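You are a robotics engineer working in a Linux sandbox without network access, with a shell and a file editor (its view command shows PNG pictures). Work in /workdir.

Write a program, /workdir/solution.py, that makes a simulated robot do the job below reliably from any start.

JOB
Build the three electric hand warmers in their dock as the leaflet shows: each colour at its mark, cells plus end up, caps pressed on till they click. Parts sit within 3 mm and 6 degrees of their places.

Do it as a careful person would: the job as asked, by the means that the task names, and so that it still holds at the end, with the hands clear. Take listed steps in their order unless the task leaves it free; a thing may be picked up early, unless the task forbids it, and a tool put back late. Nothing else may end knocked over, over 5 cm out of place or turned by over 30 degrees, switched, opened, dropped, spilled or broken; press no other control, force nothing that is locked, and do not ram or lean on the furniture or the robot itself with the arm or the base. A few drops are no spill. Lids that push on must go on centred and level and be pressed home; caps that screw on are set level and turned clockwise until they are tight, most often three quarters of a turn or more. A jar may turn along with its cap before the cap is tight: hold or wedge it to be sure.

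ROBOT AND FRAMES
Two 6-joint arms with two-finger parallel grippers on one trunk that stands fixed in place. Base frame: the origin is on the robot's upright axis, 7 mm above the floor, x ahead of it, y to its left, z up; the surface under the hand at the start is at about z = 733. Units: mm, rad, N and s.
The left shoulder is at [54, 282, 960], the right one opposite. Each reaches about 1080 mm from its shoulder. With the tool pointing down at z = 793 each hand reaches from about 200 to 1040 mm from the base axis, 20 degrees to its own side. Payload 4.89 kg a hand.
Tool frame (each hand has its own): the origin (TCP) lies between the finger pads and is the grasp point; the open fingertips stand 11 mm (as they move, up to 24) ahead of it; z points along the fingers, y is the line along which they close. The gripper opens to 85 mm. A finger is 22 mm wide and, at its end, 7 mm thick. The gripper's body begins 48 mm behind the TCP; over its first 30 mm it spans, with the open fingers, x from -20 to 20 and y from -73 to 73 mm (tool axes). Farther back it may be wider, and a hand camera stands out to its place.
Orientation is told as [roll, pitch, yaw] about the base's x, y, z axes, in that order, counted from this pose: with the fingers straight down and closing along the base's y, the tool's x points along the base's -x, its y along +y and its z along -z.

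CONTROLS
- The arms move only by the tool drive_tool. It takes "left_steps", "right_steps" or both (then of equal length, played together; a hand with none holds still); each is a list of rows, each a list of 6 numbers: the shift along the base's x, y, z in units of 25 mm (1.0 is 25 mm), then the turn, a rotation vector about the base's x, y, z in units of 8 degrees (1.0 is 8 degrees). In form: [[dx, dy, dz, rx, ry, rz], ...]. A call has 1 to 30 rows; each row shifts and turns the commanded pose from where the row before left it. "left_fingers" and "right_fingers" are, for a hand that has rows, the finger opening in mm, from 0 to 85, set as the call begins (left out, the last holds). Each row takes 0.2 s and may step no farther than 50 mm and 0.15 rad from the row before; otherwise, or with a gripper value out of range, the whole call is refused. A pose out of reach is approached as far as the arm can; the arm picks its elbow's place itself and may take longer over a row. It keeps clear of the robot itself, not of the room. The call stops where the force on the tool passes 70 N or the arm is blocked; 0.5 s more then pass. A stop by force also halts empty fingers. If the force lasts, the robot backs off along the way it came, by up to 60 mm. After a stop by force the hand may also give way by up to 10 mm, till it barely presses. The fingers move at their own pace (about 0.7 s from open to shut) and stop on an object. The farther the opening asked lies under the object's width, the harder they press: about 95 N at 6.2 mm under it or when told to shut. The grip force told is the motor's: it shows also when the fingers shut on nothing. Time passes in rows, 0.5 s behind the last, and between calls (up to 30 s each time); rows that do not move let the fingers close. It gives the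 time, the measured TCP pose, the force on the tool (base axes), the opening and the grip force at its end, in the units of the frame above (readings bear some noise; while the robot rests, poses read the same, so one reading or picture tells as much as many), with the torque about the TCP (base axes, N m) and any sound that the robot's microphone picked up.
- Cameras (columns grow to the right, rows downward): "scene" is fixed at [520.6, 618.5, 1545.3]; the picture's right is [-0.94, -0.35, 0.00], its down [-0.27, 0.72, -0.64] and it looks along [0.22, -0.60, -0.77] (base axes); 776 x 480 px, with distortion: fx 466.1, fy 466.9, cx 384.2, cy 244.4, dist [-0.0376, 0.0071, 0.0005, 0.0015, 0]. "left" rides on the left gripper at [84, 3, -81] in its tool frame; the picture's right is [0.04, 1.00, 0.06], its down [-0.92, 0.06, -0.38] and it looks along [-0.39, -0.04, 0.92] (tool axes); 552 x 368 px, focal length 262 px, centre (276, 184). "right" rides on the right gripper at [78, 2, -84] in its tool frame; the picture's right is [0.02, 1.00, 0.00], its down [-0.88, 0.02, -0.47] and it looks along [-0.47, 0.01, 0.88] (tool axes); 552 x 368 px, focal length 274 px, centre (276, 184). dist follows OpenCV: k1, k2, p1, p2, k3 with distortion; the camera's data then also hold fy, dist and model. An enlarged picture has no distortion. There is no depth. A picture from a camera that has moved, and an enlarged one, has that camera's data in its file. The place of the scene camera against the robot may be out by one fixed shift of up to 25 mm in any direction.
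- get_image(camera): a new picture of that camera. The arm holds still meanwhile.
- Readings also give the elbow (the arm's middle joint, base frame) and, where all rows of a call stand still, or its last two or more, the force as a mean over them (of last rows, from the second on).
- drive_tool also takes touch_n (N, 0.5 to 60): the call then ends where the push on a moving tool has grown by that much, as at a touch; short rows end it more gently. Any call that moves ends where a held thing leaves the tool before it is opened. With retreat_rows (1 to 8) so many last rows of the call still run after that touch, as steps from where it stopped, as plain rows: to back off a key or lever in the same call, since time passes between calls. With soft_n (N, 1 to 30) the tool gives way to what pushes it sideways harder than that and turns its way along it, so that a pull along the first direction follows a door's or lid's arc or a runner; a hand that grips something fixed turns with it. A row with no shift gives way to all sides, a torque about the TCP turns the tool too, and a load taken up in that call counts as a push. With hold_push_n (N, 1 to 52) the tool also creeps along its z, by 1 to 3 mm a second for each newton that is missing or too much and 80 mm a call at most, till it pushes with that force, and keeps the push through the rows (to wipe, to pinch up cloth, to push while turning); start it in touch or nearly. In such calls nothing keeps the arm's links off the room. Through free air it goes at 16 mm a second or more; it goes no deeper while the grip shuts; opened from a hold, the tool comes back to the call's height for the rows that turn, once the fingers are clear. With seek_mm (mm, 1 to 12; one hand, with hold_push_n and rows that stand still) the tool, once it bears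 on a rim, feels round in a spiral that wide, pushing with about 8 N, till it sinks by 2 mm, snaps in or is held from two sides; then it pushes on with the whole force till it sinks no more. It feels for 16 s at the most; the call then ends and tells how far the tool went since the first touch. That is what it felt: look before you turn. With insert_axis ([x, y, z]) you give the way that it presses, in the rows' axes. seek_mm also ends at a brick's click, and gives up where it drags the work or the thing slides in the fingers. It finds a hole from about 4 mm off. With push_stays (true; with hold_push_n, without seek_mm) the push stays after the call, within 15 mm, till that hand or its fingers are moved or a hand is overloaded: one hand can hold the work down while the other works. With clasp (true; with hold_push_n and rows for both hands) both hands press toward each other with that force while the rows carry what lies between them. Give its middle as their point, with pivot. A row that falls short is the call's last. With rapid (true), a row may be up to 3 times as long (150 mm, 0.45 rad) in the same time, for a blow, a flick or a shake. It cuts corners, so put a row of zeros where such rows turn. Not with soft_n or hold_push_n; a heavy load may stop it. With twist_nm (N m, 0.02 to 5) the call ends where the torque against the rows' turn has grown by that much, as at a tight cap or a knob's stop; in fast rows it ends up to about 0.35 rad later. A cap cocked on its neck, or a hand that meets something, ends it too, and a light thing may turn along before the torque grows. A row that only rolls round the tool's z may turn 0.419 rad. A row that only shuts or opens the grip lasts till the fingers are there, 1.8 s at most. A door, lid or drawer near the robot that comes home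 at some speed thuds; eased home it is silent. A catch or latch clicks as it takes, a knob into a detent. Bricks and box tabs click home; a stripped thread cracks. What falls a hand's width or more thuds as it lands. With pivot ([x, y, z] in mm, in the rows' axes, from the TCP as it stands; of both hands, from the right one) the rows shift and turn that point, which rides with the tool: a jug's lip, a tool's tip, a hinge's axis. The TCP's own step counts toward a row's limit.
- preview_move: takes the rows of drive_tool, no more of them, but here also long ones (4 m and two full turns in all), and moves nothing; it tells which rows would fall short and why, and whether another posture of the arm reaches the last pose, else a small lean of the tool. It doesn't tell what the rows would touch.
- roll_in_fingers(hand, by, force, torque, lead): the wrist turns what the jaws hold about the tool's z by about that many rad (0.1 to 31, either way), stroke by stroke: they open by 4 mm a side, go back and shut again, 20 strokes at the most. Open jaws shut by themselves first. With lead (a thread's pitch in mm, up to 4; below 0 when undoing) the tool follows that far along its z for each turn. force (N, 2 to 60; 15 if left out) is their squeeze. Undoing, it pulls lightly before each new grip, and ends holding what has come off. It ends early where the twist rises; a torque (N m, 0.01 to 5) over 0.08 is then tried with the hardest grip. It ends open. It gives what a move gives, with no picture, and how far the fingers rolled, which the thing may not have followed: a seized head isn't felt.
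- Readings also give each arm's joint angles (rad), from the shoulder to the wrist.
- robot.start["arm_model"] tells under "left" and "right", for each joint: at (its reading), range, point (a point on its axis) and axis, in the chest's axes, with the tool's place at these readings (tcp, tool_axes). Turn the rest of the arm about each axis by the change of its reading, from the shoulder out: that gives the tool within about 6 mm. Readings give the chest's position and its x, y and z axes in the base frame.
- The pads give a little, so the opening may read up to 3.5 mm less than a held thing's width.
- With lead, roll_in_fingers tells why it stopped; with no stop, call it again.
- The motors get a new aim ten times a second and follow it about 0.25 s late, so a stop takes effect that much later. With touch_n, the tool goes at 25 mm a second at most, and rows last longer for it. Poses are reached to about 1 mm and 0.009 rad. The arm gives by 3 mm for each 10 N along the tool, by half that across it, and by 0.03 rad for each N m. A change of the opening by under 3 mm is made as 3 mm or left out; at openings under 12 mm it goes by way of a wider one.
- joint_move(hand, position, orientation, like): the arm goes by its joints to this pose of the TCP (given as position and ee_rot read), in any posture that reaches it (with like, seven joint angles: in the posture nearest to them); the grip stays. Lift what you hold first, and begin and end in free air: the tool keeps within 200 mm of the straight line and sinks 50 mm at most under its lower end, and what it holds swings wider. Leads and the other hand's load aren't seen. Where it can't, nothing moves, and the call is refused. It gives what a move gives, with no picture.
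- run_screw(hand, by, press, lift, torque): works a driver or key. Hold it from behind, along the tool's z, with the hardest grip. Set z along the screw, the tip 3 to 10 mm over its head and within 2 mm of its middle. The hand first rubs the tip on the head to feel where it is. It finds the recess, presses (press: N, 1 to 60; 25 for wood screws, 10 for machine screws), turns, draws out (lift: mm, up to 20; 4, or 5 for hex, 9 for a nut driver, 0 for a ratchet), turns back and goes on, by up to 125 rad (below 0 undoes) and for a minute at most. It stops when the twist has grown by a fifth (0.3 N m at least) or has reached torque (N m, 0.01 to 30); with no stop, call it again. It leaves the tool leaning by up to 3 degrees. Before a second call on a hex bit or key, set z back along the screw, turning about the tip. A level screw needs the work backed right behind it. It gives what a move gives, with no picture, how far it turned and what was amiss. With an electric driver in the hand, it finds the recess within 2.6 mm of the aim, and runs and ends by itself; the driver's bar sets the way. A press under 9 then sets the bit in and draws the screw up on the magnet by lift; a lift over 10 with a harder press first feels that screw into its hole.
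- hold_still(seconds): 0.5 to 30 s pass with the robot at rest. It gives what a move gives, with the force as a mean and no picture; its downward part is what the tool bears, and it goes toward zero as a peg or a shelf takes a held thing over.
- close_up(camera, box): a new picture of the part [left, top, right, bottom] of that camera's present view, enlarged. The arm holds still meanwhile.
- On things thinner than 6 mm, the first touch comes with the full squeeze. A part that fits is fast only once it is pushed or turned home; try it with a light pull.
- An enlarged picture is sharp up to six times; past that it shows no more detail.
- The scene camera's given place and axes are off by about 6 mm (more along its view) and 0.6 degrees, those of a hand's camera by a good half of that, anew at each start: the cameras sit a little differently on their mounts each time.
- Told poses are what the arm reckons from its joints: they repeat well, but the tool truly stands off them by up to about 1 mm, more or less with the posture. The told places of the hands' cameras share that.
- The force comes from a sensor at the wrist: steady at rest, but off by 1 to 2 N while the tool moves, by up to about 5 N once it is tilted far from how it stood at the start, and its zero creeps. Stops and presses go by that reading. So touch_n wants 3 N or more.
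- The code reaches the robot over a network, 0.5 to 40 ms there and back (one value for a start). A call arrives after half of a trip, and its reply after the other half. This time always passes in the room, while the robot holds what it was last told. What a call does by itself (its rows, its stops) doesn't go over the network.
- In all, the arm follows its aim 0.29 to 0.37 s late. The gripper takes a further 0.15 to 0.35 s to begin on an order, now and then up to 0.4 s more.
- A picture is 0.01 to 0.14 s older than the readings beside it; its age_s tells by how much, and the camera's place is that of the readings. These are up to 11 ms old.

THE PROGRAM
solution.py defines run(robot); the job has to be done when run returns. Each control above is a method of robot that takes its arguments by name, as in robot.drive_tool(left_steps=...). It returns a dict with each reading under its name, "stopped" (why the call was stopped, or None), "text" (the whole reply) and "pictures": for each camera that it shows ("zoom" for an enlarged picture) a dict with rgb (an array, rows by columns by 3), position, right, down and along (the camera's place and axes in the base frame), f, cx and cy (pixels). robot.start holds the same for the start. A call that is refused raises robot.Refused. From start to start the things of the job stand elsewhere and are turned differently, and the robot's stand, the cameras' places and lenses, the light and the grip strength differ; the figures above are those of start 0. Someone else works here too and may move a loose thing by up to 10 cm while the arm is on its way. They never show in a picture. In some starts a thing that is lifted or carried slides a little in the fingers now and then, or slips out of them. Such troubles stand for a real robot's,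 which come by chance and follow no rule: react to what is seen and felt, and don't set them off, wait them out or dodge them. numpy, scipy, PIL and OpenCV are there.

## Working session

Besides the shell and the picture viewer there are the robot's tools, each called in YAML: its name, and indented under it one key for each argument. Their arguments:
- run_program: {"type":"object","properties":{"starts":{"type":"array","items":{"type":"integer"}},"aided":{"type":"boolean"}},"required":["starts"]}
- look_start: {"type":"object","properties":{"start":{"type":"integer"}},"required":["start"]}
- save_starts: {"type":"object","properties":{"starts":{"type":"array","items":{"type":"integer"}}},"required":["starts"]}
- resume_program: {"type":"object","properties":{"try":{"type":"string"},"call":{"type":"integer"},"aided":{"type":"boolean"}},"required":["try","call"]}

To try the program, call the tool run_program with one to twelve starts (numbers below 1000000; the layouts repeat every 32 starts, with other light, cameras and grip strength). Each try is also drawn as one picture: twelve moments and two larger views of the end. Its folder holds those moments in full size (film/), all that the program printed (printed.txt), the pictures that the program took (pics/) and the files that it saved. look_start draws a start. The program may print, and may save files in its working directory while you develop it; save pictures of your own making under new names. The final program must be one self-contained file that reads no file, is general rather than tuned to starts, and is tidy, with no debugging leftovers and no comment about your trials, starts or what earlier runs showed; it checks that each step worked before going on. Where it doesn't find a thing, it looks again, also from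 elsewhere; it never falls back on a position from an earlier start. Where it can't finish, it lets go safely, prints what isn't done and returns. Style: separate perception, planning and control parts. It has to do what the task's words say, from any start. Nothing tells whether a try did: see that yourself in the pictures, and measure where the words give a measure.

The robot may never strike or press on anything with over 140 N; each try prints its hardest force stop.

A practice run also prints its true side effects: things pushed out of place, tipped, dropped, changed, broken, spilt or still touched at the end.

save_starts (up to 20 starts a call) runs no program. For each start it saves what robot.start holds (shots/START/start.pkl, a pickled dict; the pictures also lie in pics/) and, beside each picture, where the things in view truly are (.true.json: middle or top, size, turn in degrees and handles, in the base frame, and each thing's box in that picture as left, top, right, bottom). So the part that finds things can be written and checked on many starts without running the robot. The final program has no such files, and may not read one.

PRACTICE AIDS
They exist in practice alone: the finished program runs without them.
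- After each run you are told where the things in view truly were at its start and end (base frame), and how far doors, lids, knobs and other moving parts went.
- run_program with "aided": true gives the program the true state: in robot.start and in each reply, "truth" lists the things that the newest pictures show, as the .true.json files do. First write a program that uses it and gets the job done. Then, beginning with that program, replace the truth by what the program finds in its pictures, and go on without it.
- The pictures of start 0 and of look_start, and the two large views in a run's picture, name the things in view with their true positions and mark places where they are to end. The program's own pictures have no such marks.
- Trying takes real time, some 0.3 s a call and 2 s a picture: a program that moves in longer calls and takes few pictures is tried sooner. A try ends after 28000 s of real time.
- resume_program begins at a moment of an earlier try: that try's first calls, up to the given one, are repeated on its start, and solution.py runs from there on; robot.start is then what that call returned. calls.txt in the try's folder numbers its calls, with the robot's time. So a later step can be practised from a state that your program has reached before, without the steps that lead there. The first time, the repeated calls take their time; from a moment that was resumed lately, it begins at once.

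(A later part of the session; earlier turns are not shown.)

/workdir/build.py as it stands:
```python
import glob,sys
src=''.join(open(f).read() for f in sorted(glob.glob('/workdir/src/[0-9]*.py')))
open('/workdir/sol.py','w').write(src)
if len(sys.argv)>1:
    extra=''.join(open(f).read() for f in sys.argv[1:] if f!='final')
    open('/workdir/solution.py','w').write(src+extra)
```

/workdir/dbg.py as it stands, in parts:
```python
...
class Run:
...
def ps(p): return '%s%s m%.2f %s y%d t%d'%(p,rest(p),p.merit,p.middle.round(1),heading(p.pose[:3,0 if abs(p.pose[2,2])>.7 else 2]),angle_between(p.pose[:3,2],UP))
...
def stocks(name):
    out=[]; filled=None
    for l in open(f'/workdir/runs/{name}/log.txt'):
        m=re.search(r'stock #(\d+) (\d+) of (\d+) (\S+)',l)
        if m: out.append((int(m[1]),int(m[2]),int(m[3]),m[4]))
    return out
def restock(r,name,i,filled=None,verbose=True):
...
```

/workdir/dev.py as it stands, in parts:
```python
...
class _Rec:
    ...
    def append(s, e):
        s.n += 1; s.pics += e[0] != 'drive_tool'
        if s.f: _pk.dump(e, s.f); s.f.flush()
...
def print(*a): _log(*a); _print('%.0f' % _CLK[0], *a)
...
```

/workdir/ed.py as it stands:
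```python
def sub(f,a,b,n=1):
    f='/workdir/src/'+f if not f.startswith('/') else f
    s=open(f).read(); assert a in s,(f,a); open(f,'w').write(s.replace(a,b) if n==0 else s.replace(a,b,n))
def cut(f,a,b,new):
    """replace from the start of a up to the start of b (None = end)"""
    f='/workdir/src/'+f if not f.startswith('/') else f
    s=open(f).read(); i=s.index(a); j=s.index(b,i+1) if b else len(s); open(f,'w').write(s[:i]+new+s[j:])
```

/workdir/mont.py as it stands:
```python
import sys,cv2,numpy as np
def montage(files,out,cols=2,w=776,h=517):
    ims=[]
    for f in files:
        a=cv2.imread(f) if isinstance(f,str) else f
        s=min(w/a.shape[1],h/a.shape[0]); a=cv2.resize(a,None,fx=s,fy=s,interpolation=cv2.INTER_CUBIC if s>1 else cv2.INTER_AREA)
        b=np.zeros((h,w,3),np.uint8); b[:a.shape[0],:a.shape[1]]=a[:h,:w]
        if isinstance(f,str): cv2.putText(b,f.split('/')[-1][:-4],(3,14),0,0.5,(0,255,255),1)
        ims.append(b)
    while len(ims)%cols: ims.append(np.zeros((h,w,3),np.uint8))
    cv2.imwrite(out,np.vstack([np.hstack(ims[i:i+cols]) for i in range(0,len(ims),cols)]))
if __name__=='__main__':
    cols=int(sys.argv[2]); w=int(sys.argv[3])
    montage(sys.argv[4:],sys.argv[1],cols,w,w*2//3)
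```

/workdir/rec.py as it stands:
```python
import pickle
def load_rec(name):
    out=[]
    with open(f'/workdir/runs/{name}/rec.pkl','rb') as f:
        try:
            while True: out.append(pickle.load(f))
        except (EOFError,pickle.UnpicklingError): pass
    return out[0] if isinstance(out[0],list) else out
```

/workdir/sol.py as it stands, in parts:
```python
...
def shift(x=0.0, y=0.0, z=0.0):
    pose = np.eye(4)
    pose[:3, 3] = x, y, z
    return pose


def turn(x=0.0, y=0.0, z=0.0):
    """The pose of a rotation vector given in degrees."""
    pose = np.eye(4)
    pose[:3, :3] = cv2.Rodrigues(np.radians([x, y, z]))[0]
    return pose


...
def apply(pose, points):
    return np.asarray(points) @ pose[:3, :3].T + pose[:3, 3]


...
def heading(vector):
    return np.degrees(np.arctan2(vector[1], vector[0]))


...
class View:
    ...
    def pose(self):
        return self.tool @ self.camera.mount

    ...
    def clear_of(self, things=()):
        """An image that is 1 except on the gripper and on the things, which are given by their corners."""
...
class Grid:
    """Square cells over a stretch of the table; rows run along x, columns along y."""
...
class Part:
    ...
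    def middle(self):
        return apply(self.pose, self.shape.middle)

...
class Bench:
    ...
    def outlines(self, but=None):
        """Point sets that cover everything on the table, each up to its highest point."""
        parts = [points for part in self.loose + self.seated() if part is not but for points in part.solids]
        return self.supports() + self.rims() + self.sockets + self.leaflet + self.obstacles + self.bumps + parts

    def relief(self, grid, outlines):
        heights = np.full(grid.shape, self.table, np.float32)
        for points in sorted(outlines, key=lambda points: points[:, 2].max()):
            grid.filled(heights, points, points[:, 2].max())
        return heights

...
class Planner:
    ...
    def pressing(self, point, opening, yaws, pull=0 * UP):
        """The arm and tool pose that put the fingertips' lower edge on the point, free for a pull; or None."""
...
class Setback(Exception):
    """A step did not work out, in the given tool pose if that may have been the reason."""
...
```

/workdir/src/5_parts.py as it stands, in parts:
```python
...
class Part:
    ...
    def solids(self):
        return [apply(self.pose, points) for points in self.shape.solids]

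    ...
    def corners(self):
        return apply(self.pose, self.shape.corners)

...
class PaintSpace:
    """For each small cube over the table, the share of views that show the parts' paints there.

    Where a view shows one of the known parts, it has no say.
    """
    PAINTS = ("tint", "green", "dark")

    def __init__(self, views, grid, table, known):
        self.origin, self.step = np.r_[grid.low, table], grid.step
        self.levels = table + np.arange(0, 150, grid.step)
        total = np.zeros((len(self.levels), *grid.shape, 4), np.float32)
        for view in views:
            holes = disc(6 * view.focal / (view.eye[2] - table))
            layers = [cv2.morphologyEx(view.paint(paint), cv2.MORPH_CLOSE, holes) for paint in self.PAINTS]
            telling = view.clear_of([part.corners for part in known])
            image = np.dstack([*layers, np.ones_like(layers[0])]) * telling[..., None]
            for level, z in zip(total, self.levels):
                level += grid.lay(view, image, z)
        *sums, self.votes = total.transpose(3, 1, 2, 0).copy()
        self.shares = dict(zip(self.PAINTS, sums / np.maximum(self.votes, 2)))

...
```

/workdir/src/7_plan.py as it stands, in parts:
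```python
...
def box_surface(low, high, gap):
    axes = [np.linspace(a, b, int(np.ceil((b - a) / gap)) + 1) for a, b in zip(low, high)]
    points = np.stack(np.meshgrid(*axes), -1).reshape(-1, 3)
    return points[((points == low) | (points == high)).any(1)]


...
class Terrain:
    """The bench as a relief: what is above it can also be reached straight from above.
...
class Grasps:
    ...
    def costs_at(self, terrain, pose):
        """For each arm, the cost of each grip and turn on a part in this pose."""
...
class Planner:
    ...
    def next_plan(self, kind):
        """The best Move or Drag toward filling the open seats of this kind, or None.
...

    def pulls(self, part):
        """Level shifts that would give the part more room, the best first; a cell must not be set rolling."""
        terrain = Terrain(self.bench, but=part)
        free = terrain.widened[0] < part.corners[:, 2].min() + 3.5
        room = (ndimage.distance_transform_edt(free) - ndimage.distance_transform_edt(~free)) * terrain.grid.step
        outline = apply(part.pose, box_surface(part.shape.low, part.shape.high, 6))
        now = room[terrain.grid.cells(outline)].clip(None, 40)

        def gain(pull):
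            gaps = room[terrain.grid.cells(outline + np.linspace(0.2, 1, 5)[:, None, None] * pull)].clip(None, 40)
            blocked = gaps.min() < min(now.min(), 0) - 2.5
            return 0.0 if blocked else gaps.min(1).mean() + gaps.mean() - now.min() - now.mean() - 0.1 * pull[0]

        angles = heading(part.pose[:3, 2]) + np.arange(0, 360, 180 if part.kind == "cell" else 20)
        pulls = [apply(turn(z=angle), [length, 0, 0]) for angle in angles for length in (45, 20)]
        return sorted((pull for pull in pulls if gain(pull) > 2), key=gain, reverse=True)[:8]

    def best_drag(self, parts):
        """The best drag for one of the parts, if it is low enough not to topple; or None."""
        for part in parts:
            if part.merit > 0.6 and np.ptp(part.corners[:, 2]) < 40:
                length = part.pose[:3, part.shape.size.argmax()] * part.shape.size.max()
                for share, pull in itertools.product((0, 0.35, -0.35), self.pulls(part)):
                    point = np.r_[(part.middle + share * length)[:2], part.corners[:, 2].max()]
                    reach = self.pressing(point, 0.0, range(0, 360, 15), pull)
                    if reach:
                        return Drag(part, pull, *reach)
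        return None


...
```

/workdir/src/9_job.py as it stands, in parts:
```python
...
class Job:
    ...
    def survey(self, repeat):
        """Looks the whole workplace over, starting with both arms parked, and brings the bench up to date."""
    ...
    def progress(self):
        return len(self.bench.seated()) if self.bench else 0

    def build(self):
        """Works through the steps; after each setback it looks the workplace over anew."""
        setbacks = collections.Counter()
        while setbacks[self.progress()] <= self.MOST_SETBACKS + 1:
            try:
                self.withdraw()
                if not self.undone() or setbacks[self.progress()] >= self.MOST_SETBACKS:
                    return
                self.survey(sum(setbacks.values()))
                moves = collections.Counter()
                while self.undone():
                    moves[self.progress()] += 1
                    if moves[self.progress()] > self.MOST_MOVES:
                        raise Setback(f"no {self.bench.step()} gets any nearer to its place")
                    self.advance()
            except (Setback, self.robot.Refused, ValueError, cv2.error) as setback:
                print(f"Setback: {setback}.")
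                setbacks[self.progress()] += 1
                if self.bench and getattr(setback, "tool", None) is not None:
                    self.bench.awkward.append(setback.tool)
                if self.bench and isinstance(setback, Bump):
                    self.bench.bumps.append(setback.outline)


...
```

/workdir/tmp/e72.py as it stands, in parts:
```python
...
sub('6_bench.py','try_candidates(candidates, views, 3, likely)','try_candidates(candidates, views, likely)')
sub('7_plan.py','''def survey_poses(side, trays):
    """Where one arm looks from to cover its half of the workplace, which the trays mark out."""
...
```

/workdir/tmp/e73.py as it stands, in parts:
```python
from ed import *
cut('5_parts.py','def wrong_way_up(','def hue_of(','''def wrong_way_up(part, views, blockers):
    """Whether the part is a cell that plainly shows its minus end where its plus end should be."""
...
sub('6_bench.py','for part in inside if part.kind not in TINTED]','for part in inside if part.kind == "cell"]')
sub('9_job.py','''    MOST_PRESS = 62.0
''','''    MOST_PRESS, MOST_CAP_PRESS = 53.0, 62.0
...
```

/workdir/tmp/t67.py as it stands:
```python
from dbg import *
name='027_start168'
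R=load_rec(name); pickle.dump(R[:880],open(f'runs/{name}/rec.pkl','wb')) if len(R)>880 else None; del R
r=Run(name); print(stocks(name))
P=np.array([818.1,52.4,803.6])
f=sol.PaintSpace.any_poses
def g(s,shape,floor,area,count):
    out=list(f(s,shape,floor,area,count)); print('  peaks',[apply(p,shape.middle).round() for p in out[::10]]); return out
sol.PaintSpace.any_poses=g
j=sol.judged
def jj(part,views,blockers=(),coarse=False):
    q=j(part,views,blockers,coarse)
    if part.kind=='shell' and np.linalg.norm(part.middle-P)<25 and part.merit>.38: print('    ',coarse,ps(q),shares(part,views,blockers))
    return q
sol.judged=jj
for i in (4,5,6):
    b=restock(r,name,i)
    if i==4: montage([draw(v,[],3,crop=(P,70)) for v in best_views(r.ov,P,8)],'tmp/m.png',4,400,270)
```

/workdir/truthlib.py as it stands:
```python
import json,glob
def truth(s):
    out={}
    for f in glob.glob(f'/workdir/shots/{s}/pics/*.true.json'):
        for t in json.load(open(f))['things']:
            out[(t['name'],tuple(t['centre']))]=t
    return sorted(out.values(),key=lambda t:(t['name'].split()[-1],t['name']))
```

View /workdir/tmp/m.png

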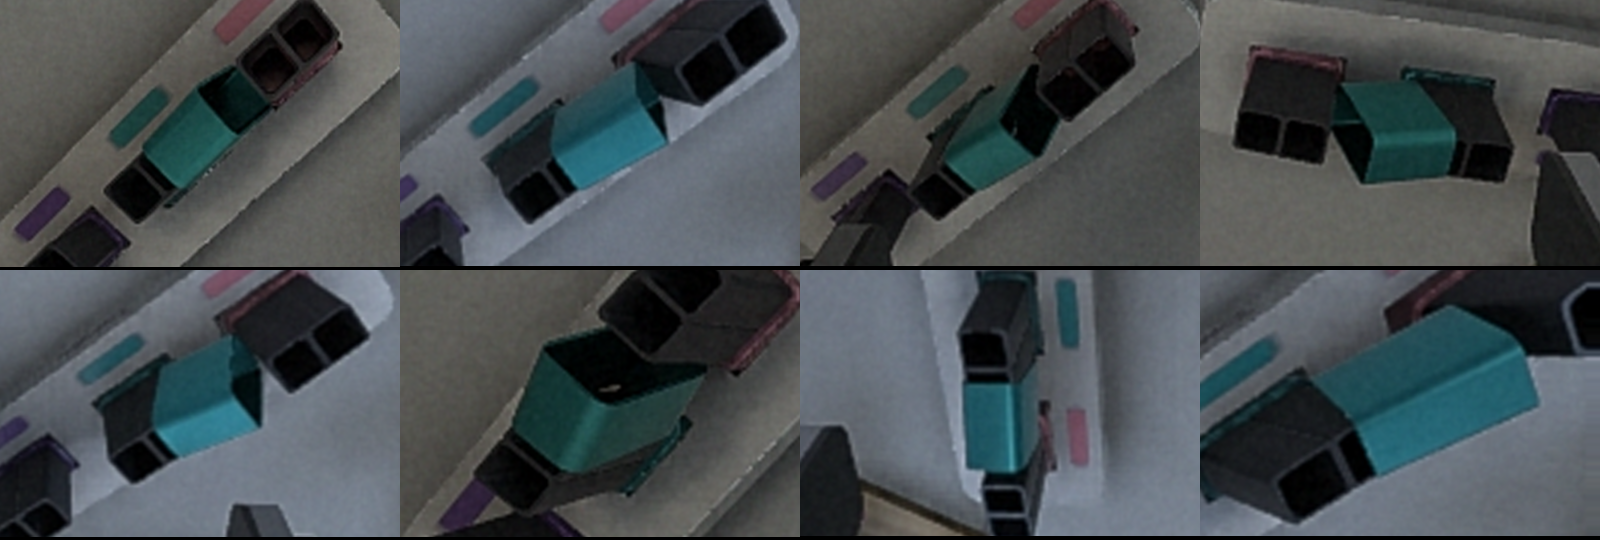

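```bash
cd /workdir && cat > tmp/e74.py <<'EOF'
from ed import *
sub('5_parts.py','''    Where a view shows one of the known parts, it has no say.
''','''    Where a view shows one of the known parts, it has no say, unless a dark one is covered by something coloured.
''')
sub('5_parts.py','''            telling = view.clear_of([part.corners for part in known])
''','''            covering = (layers[0] > 0.5) & view.clear_of([part.solids[0] for part in known if part.kind != "bridge"])
            telling = view.clear_of([part.corners for part in known]) | covering
''')
sub('9_job.py','''                self.survey(sum(setbacks.values()))
''','''                self.survey(sum(setbacks.values()))
                if len(self.bench.loose) + self.progress() < len(self.bench.seats) and setbacks[self.progress()] < 3:
                    raise Setback("not all parts are to be seen")
''')
cut('7_plan.py','    def pulls(self, part):','    def best_drag(','''    def pulls(self, part):
        """Level shifts that let the part be taken or give it more room, the best first; cells go only lengthwise."""
        terrain = Terrain(self.bench, but=part)
        free = terrain.widened[0] < part.corners[:, 2].min() + 3.5
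        room = (ndimage.distance_transform_edt(free) - ndimage.distance_transform_edt(~free)) * terrain.grid.step
        elbow_room = ndimage.distance_transform_edt(terrain.widened[0] < self.bench.table + 70) * terrain.grid.step
        outline = apply(part.pose, box_surface(part.shape.low, part.shape.high, 6))

        def gain(pull):
            cells = terrain.grid.cells(outline + np.linspace(0, 1, 6)[:, None, None] * pull)
            gaps = room[cells].clip(None, 40)
            if gaps.min() < min(gaps[0].min(), 0) - 2.5:
                return 0.0
            ease = gaps.min(1) + gaps.mean(1) + 0.5 * elbow_room[cells].clip(None, 120).mean(1)
            costs = self.grasps[part.kind].costs_at(terrain, shift(*pull) @ part.pose)
            holds = sum((cost < 8).sum() for cost in costs.values())
            return ease[1:].mean() - ease[0] - 0.1 * pull[0] + 3 * min(holds, 10)

        angles = heading(part.pose[:3, 2]) + np.arange(0, 360, 180 if part.kind == "cell" else 20)
        pulls = np.array([apply(turn(z=angle), [length, 0, 0]) for angle in angles for length in (45, 20)])
        gains = np.array([gain(pull) for pull in pulls])
        return pulls[np.argsort(-gains)[:min((gains > 2).sum(), 8)]]

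''')
EOF
./py tmp/e74.py; awk 'length>120 {print FILENAME":"FNR": "$0}' src/*.py; sed -i 's/for i in (4,5,6)/for i in (4,5)/' tmp/t67.py; ./py tmp/t67.py | tail -n +2 | cut -c1-200; cat > tmp/t68.py <<'EOF'
from dbg import *
name='027_start162'
R=load_rec(name); pickle.dump(R[:930],open(f'runs/{name}/rec.pkl','wb')) if len(R)>930 else None; del R
r=Run(name); S=stocks(name); ims=[]
for i in [k for k,s in enumerate(S) if s[0] in (832,923)]:
    b=restock(r,name,i); pl=Planner(b,{k:a.camera for k,a in r.arms.items()})
    for _ in range(5):
        t=time.time(); m=pl.next_plan('cap')
        g=Grid((800,50),(1150,500),1); h=b.relief(g,b.outlines()); ims.append(cv2.applyColorMap((np.sqrt((h-b.table).clip(0)/270).clip(0,1)*255).astype(np.uint8),cv2.COLORMAP_TURBO)[::-1,::-1].copy())
        if isinstance(m,Drag): print('drag',ps(m.part),m.pull,time.time()-t); m.part.pose=shift(*m.pull)@m.part.pose
        else: print(m and (m.cost,m.side,ps(m.part)),time.time()-t); break
montage(ims,'tmp/m.png',4,360,280)
EOF
./py tmp/t68.py
```

```text
     True shellN m0.41 [811.1  57.6 788.2] y-47 t94 tint 0.60 sup 0.41
     False shellN m0.48 [811.3  58.7 789.6] y133 t71 tint 0.68 sup 0.48
     False shellN m0.50 [811.8  58.9 789.3] y-47 t107 tint 0.67 sup 0.50
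027_start168 4 resting_candidates 83 short 15 -> 14 of 15 13.4s | odd: ['pink shellU m0.93 [835.2 244.3 769. ] y51 t4'] | spare: ['teal shellU m0.47 [836.5  30.7 793.3] y-51 t2']
  peaks [array([822.,  52., 796.]), array([886., -36., 756.]), array([770.,  84., 780.]), array([822., 280., 776.]), array([ 514., -540.,  744.])]
     True shellN m0.89 [814.7  55.9 800.8] y133 t73 tint 0.84 sup 0.89
     True shellD m0.38 [821.5  46.5 789.8] y-43 t162 tint 0.53 sup 0.38
     True shellU m0.69 [815.3  55.2 800.7] y-46 t20 tint 0.75 sup 0.69
     True shellN m0.92 [814.7  55.8 800.9] y-46 t106 tint 0.87 sup 0.92
     True shellU m0.39 [822.1  54.2 801.5] y-50 t25 tint 0.65 sup 0.39
     True shellN m0.92 [814.7  55.8 800.9] y-46 t106 tint 0.87 sup 0.92
     True shellB m0.41 [823.5  44.7 798.7] y-143 t114 tint 0.67 sup 0.41
     True shellD m0.74 [815.3  55.2 800.7] y-46 t159 tint 0.76 sup 0.74
     True shellN m0.89 [814.7  55.9 800.9] y133 t73 tint 0.84 sup 0.89
     False shellN m0.81 [814.   56.1 801.1] y133 t72 tint 0.88 sup 0.81
     False shellU m0.39 [815.5  55.1 800.1] y-45 t20 tint 0.77 sup 0.39
     False shellN m0.80 [813.9  55.9 801.5] y-46 t108 tint 0.83 sup 0.80
     False shellU m0.39 [815.6  55.1 800.1] y-45 t20 tint 0.77 sup 0.39
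     False shellN m0.80 [813.9  55.9 801.5] y-46 t108 tint 0.83 sup 0.80
     False shellB m0.40 [824.2  46.  796.2] y-144 t110 tint 0.70 sup 0.40
     False shellD m0.53 [816.   55.8 799.5] y-46 t162 tint 0.76 sup 0.53
     False shellN m0.81 [814.   56.1 801.1] y133 t72 tint 0.88 sup 0.81
     False shellD m0.41 [815.9  55.3 800. ] y-40 t153 tint 0.89 sup 0.41
027_start168 4 askew_candidates 18 short 1 -> 15 of 15 9.2s | odd: ['pink shellU m0.93 [835.2 244.3 769. ] y51 t4', 'teal shellN m0.81 [814.   56.1 801.1] y133 t72'] | spare: []
     False shellN m0.38 [815.2  57.2 789. ] y132 t81 tint 0.64 sup 0.38
027_start168 5 resting_candidates 89 short 15 -> 14 of 15 13.3s | odd: ['pink shellU m0.92 [777.6  94.7 799.5] y-46 t11'] | spare: ['teal shellU m0.44 [838.5  28.7 791.6] y-49 t1']
  peaks [array([822.,  52., 800.]), array([830.,  24., 780.]), array([762.,  68., 756.]), array([886., -40., 756.])]
     True shellU m0.67 [815.8  54.8 798.9] y-46 t18 tint 0.74 sup 0.67
     True shellN m0.45 [818.6  51.8 803.4] y-45 t119 tint 0.79 sup 0.45
     True shellN m0.84 [815.3  55.3 799.3] y133 t75 tint 0.85 sup 0.84
     True shellD m0.73 [815.4  55.3 799.3] y-46 t167 tint 0.78 sup 0.73
     True shellU m0.67 [815.9  54.6 798.8] y-46 t18 tint 0.74 sup 0.67
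     True shellN m0.84 [815.3  55.3 799.3] y133 t75 tint 0.85 sup 0.84
     True shellD m0.72 [816.   54.8 799. ] y-46 t162 tint 0.75 sup 0.72
     True shellN m0.83 [815.4  55.2 799.4] y-46 t104 tint 0.84 sup 0.83
     True shellU m0.68 [815.4  55.2 799.2] y-46 t12 tint 0.73 sup 0.68
     True shellD m0.73 [815.4  55.3 799.3] y-45 t166 tint 0.78 sup 0.73
     True shellN m0.83 [815.4  55.2 799.4] y-46 t104 tint 0.84 sup 0.83
     False shellU m0.39 [816.3  54.8 798.8] y-46 t13 tint 0.76 sup 0.39
     False shellN m0.84 [815.3  55.1 800.1] y-45 t104 tint 0.89 sup 0.84
     False shellN m0.84 [815.4  55.3 799.8] y133 t75 tint 0.93 sup 0.84
     False shellD m0.50 [816.4  54.7 799.3] y-46 t166 tint 0.77 sup 0.50
     False shellB m0.41 [822.2  48.1 797.2] y36 t66 tint 0.74 sup 0.41
     False shellU m0.39 [816.1  54.9 799. ] y-45 t15 tint 0.75 sup 0.39
     False shellN m0.84 [815.4  55.3 799.8] y133 t75 tint 0.93 sup 0.84
     False shellD m0.52 [816.3  54.  799.9] y-44 t162 tint 0.78 sup 0.52
     False shellN m0.87 [815.4  55.3 799.8] y133 t75 tint 0.94 sup 0.87
     False shellN m0.80 [815.3  55.1 800.1] y-45 t104 tint 0.83 sup 0.80
     False shellU m0.39 [816.3  54.7 798.8] y-47 t13 tint 0.76 sup 0.39
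     False shellD m0.50 [816.3  54.8 799.3] y-46 t165 tint 0.79 sup 0.50
     False shellN m0.80 [815.3  55.1 800.1] y-45 t104 tint 0.83 sup 0.80
027_start168 5 askew_candidates 19 short 1 -> 15 of 15 8.2s | odd: ['pink shellU m0.93 [777.7  94.7 799.5] y-46 t11', 'teal shellN m0.87 [815.4  55.3 799.8] y133 t75'] | spare: []
027_start162 5 resting_candidates 5 short 1 -> 1 of 1 2.9s | odd: ['pink capB m0.63 [1002.   209.8  750.2] y89 t89'] | spare: []
027_start162 5 askew_candidates 1 short 0 -> 1 of 1 5.7s | odd: ['pink capB m0.64 [1002.   209.8  750.3] y89 t89'] | spare: []
drag pink capB m0.64 [1002.   209.8  750.3] y89 t89 [ 0.17 45.    0.  ] 1.9284446239471436
drag pink capB m0.64 [1002.1  254.8  750.3] y89 t89 [17.36  9.94  0.  ] 1.857374906539917
None 4.993281364440918
027_start162 6 resting_candidates 5 short 1 -> 1 of 1 3.1s | odd: ['pink capB m0.81 [1020.1  264.5  750.1] y89 t91'] | spare: []
drag pink capB m0.81 [1020.1  264.5  750.1] y89 t91 [-17.39  -9.87   0.  ] 1.8623363971710205
drag pink capB m0.81 [1002.7  254.6  750.1] y89 t91 [-39.13 -22.22   0.  ] 1.8438925743103027
(np.float64(26.399922180223413), 'left', 'pink capB m0.81 [963.6 232.4 750.1] y89 t91') 1.580888032913208
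```

View /workdir/tmp/m.png

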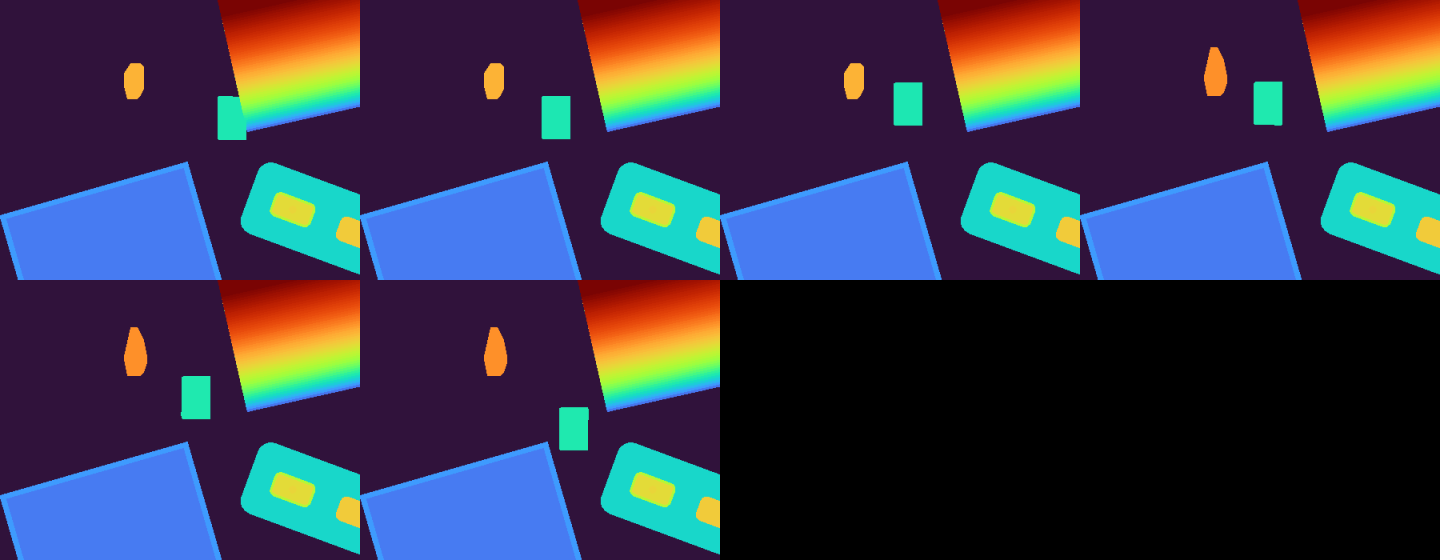

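```bash
cd /workdir && cat > tmp/t69.py <<'EOF'
from dbg import *
name='027_start162'
r=Run(name); S=stocks(name)
b=restock(r,name,5,verbose=False); pl=Planner(b,{k:a.camera for k,a in r.arms.items()}); pickle.dump((b,pl),open('tmp/b162.pkl','wb'))
p=b.loose[0]; p.pose=shift(0,45)@p.pose; T=Terrain(b,but=p)
for a in range(0,360,20):
    row=[]
    for L in (20,45,70):
        pull=apply(turn(z=a+89),[L,0,0]); c=pl.grasps['cap'].costs_at(T,shift(*pull)@p.pose)
        row.append('%s n%d min %.1f press %s'%(pull[:2].round(),sum(np.isfinite(x).sum() for x in c.values()),min(x.min() for x in c.values()),bool(pl.pressing(np.r_[p.middle[:2],p.corners[:,2].max()],0,range(0,360,15),pull))))
    print(' | '.join(row))
print(pl.pulls(p))
EOF
./py tmp/t69.py
```

```text
[ 0. 20.] n0 min inf press True | [ 1. 45.] n0 min inf press True | [ 1. 70.] n0 min inf press True
[-7. 19.] n0 min inf press True | [-15.  43.] n0 min inf press True | [-23.  66.] n0 min inf press True
[-13.  16.] n0 min inf press True | [-28.  35.] n0 min inf press True | [-44.  54.] n0 min inf press True
[-17.  10.] n0 min inf press True | [-39.  23.] n0 min inf press True | [-60.  36.] n55 min 0.7 press True
[-20.   4.] n0 min inf press True | [-44.   9.] n0 min inf press True | [-69.  13.] n47 min 0.4 press True
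[-20.  -3.] n0 min inf press True | [-44.  -7.] n6 min 2.2 press True | [-69. -11.] n33 min 0.6 press True
[-17. -10.] n0 min inf press True | [-39. -22.] n0 min inf press True | [-61. -34.] n54 min 1.1 press True
[-13. -15.] n0 min inf press True | [-30. -34.] n0 min inf press True | [-46. -53.] n40 min 2.3 press True
[ -7. -19.] n0 min inf press True | [-16. -42.] n0 min inf press True | [-25. -65.] n0 min inf press True
[ -0. -20.] n0 min inf press True | [ -1. -45.] n0 min inf press True | [ -1. -70.] n0 min inf press False
[  7. -19.] n0 min inf press True | [ 15. -43.] n0 min inf press False | [ 23. -66.] n0 min inf press False
[ 13. -16.] n0 min inf press True | [ 28. -35.] n0 min inf press True | [ 44. -54.] n0 min inf press False
[ 17. -10.] n0 min inf press True | [ 39. -23.] n0 min inf press True | [ 60. -36.] n0 min inf press False
[20. -4.] n0 min inf press True | [44. -9.] n0 min inf press True | [ 69. -13.] n0 min inf press False
[20.  3.] n0 min inf press True | [44.  7.] n0 min inf press False | [69. 11.] n0 min inf press False
[17. 10.] n0 min inf press True | [39. 22.] n0 min inf press True | [61. 34.] n0 min inf press False
[13. 15.] n0 min inf press True | [30. 34.] n0 min inf press True | [46. 53.] n0 min inf press False
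[ 7. 19.] n0 min inf press True | [16. 42.] n0 min inf press True | [25. 65.] n0 min inf press False
[[17.36  9.94  0.  ]
 [12.91 15.27  0.  ]
 [19.71  3.4   0.  ]]
```

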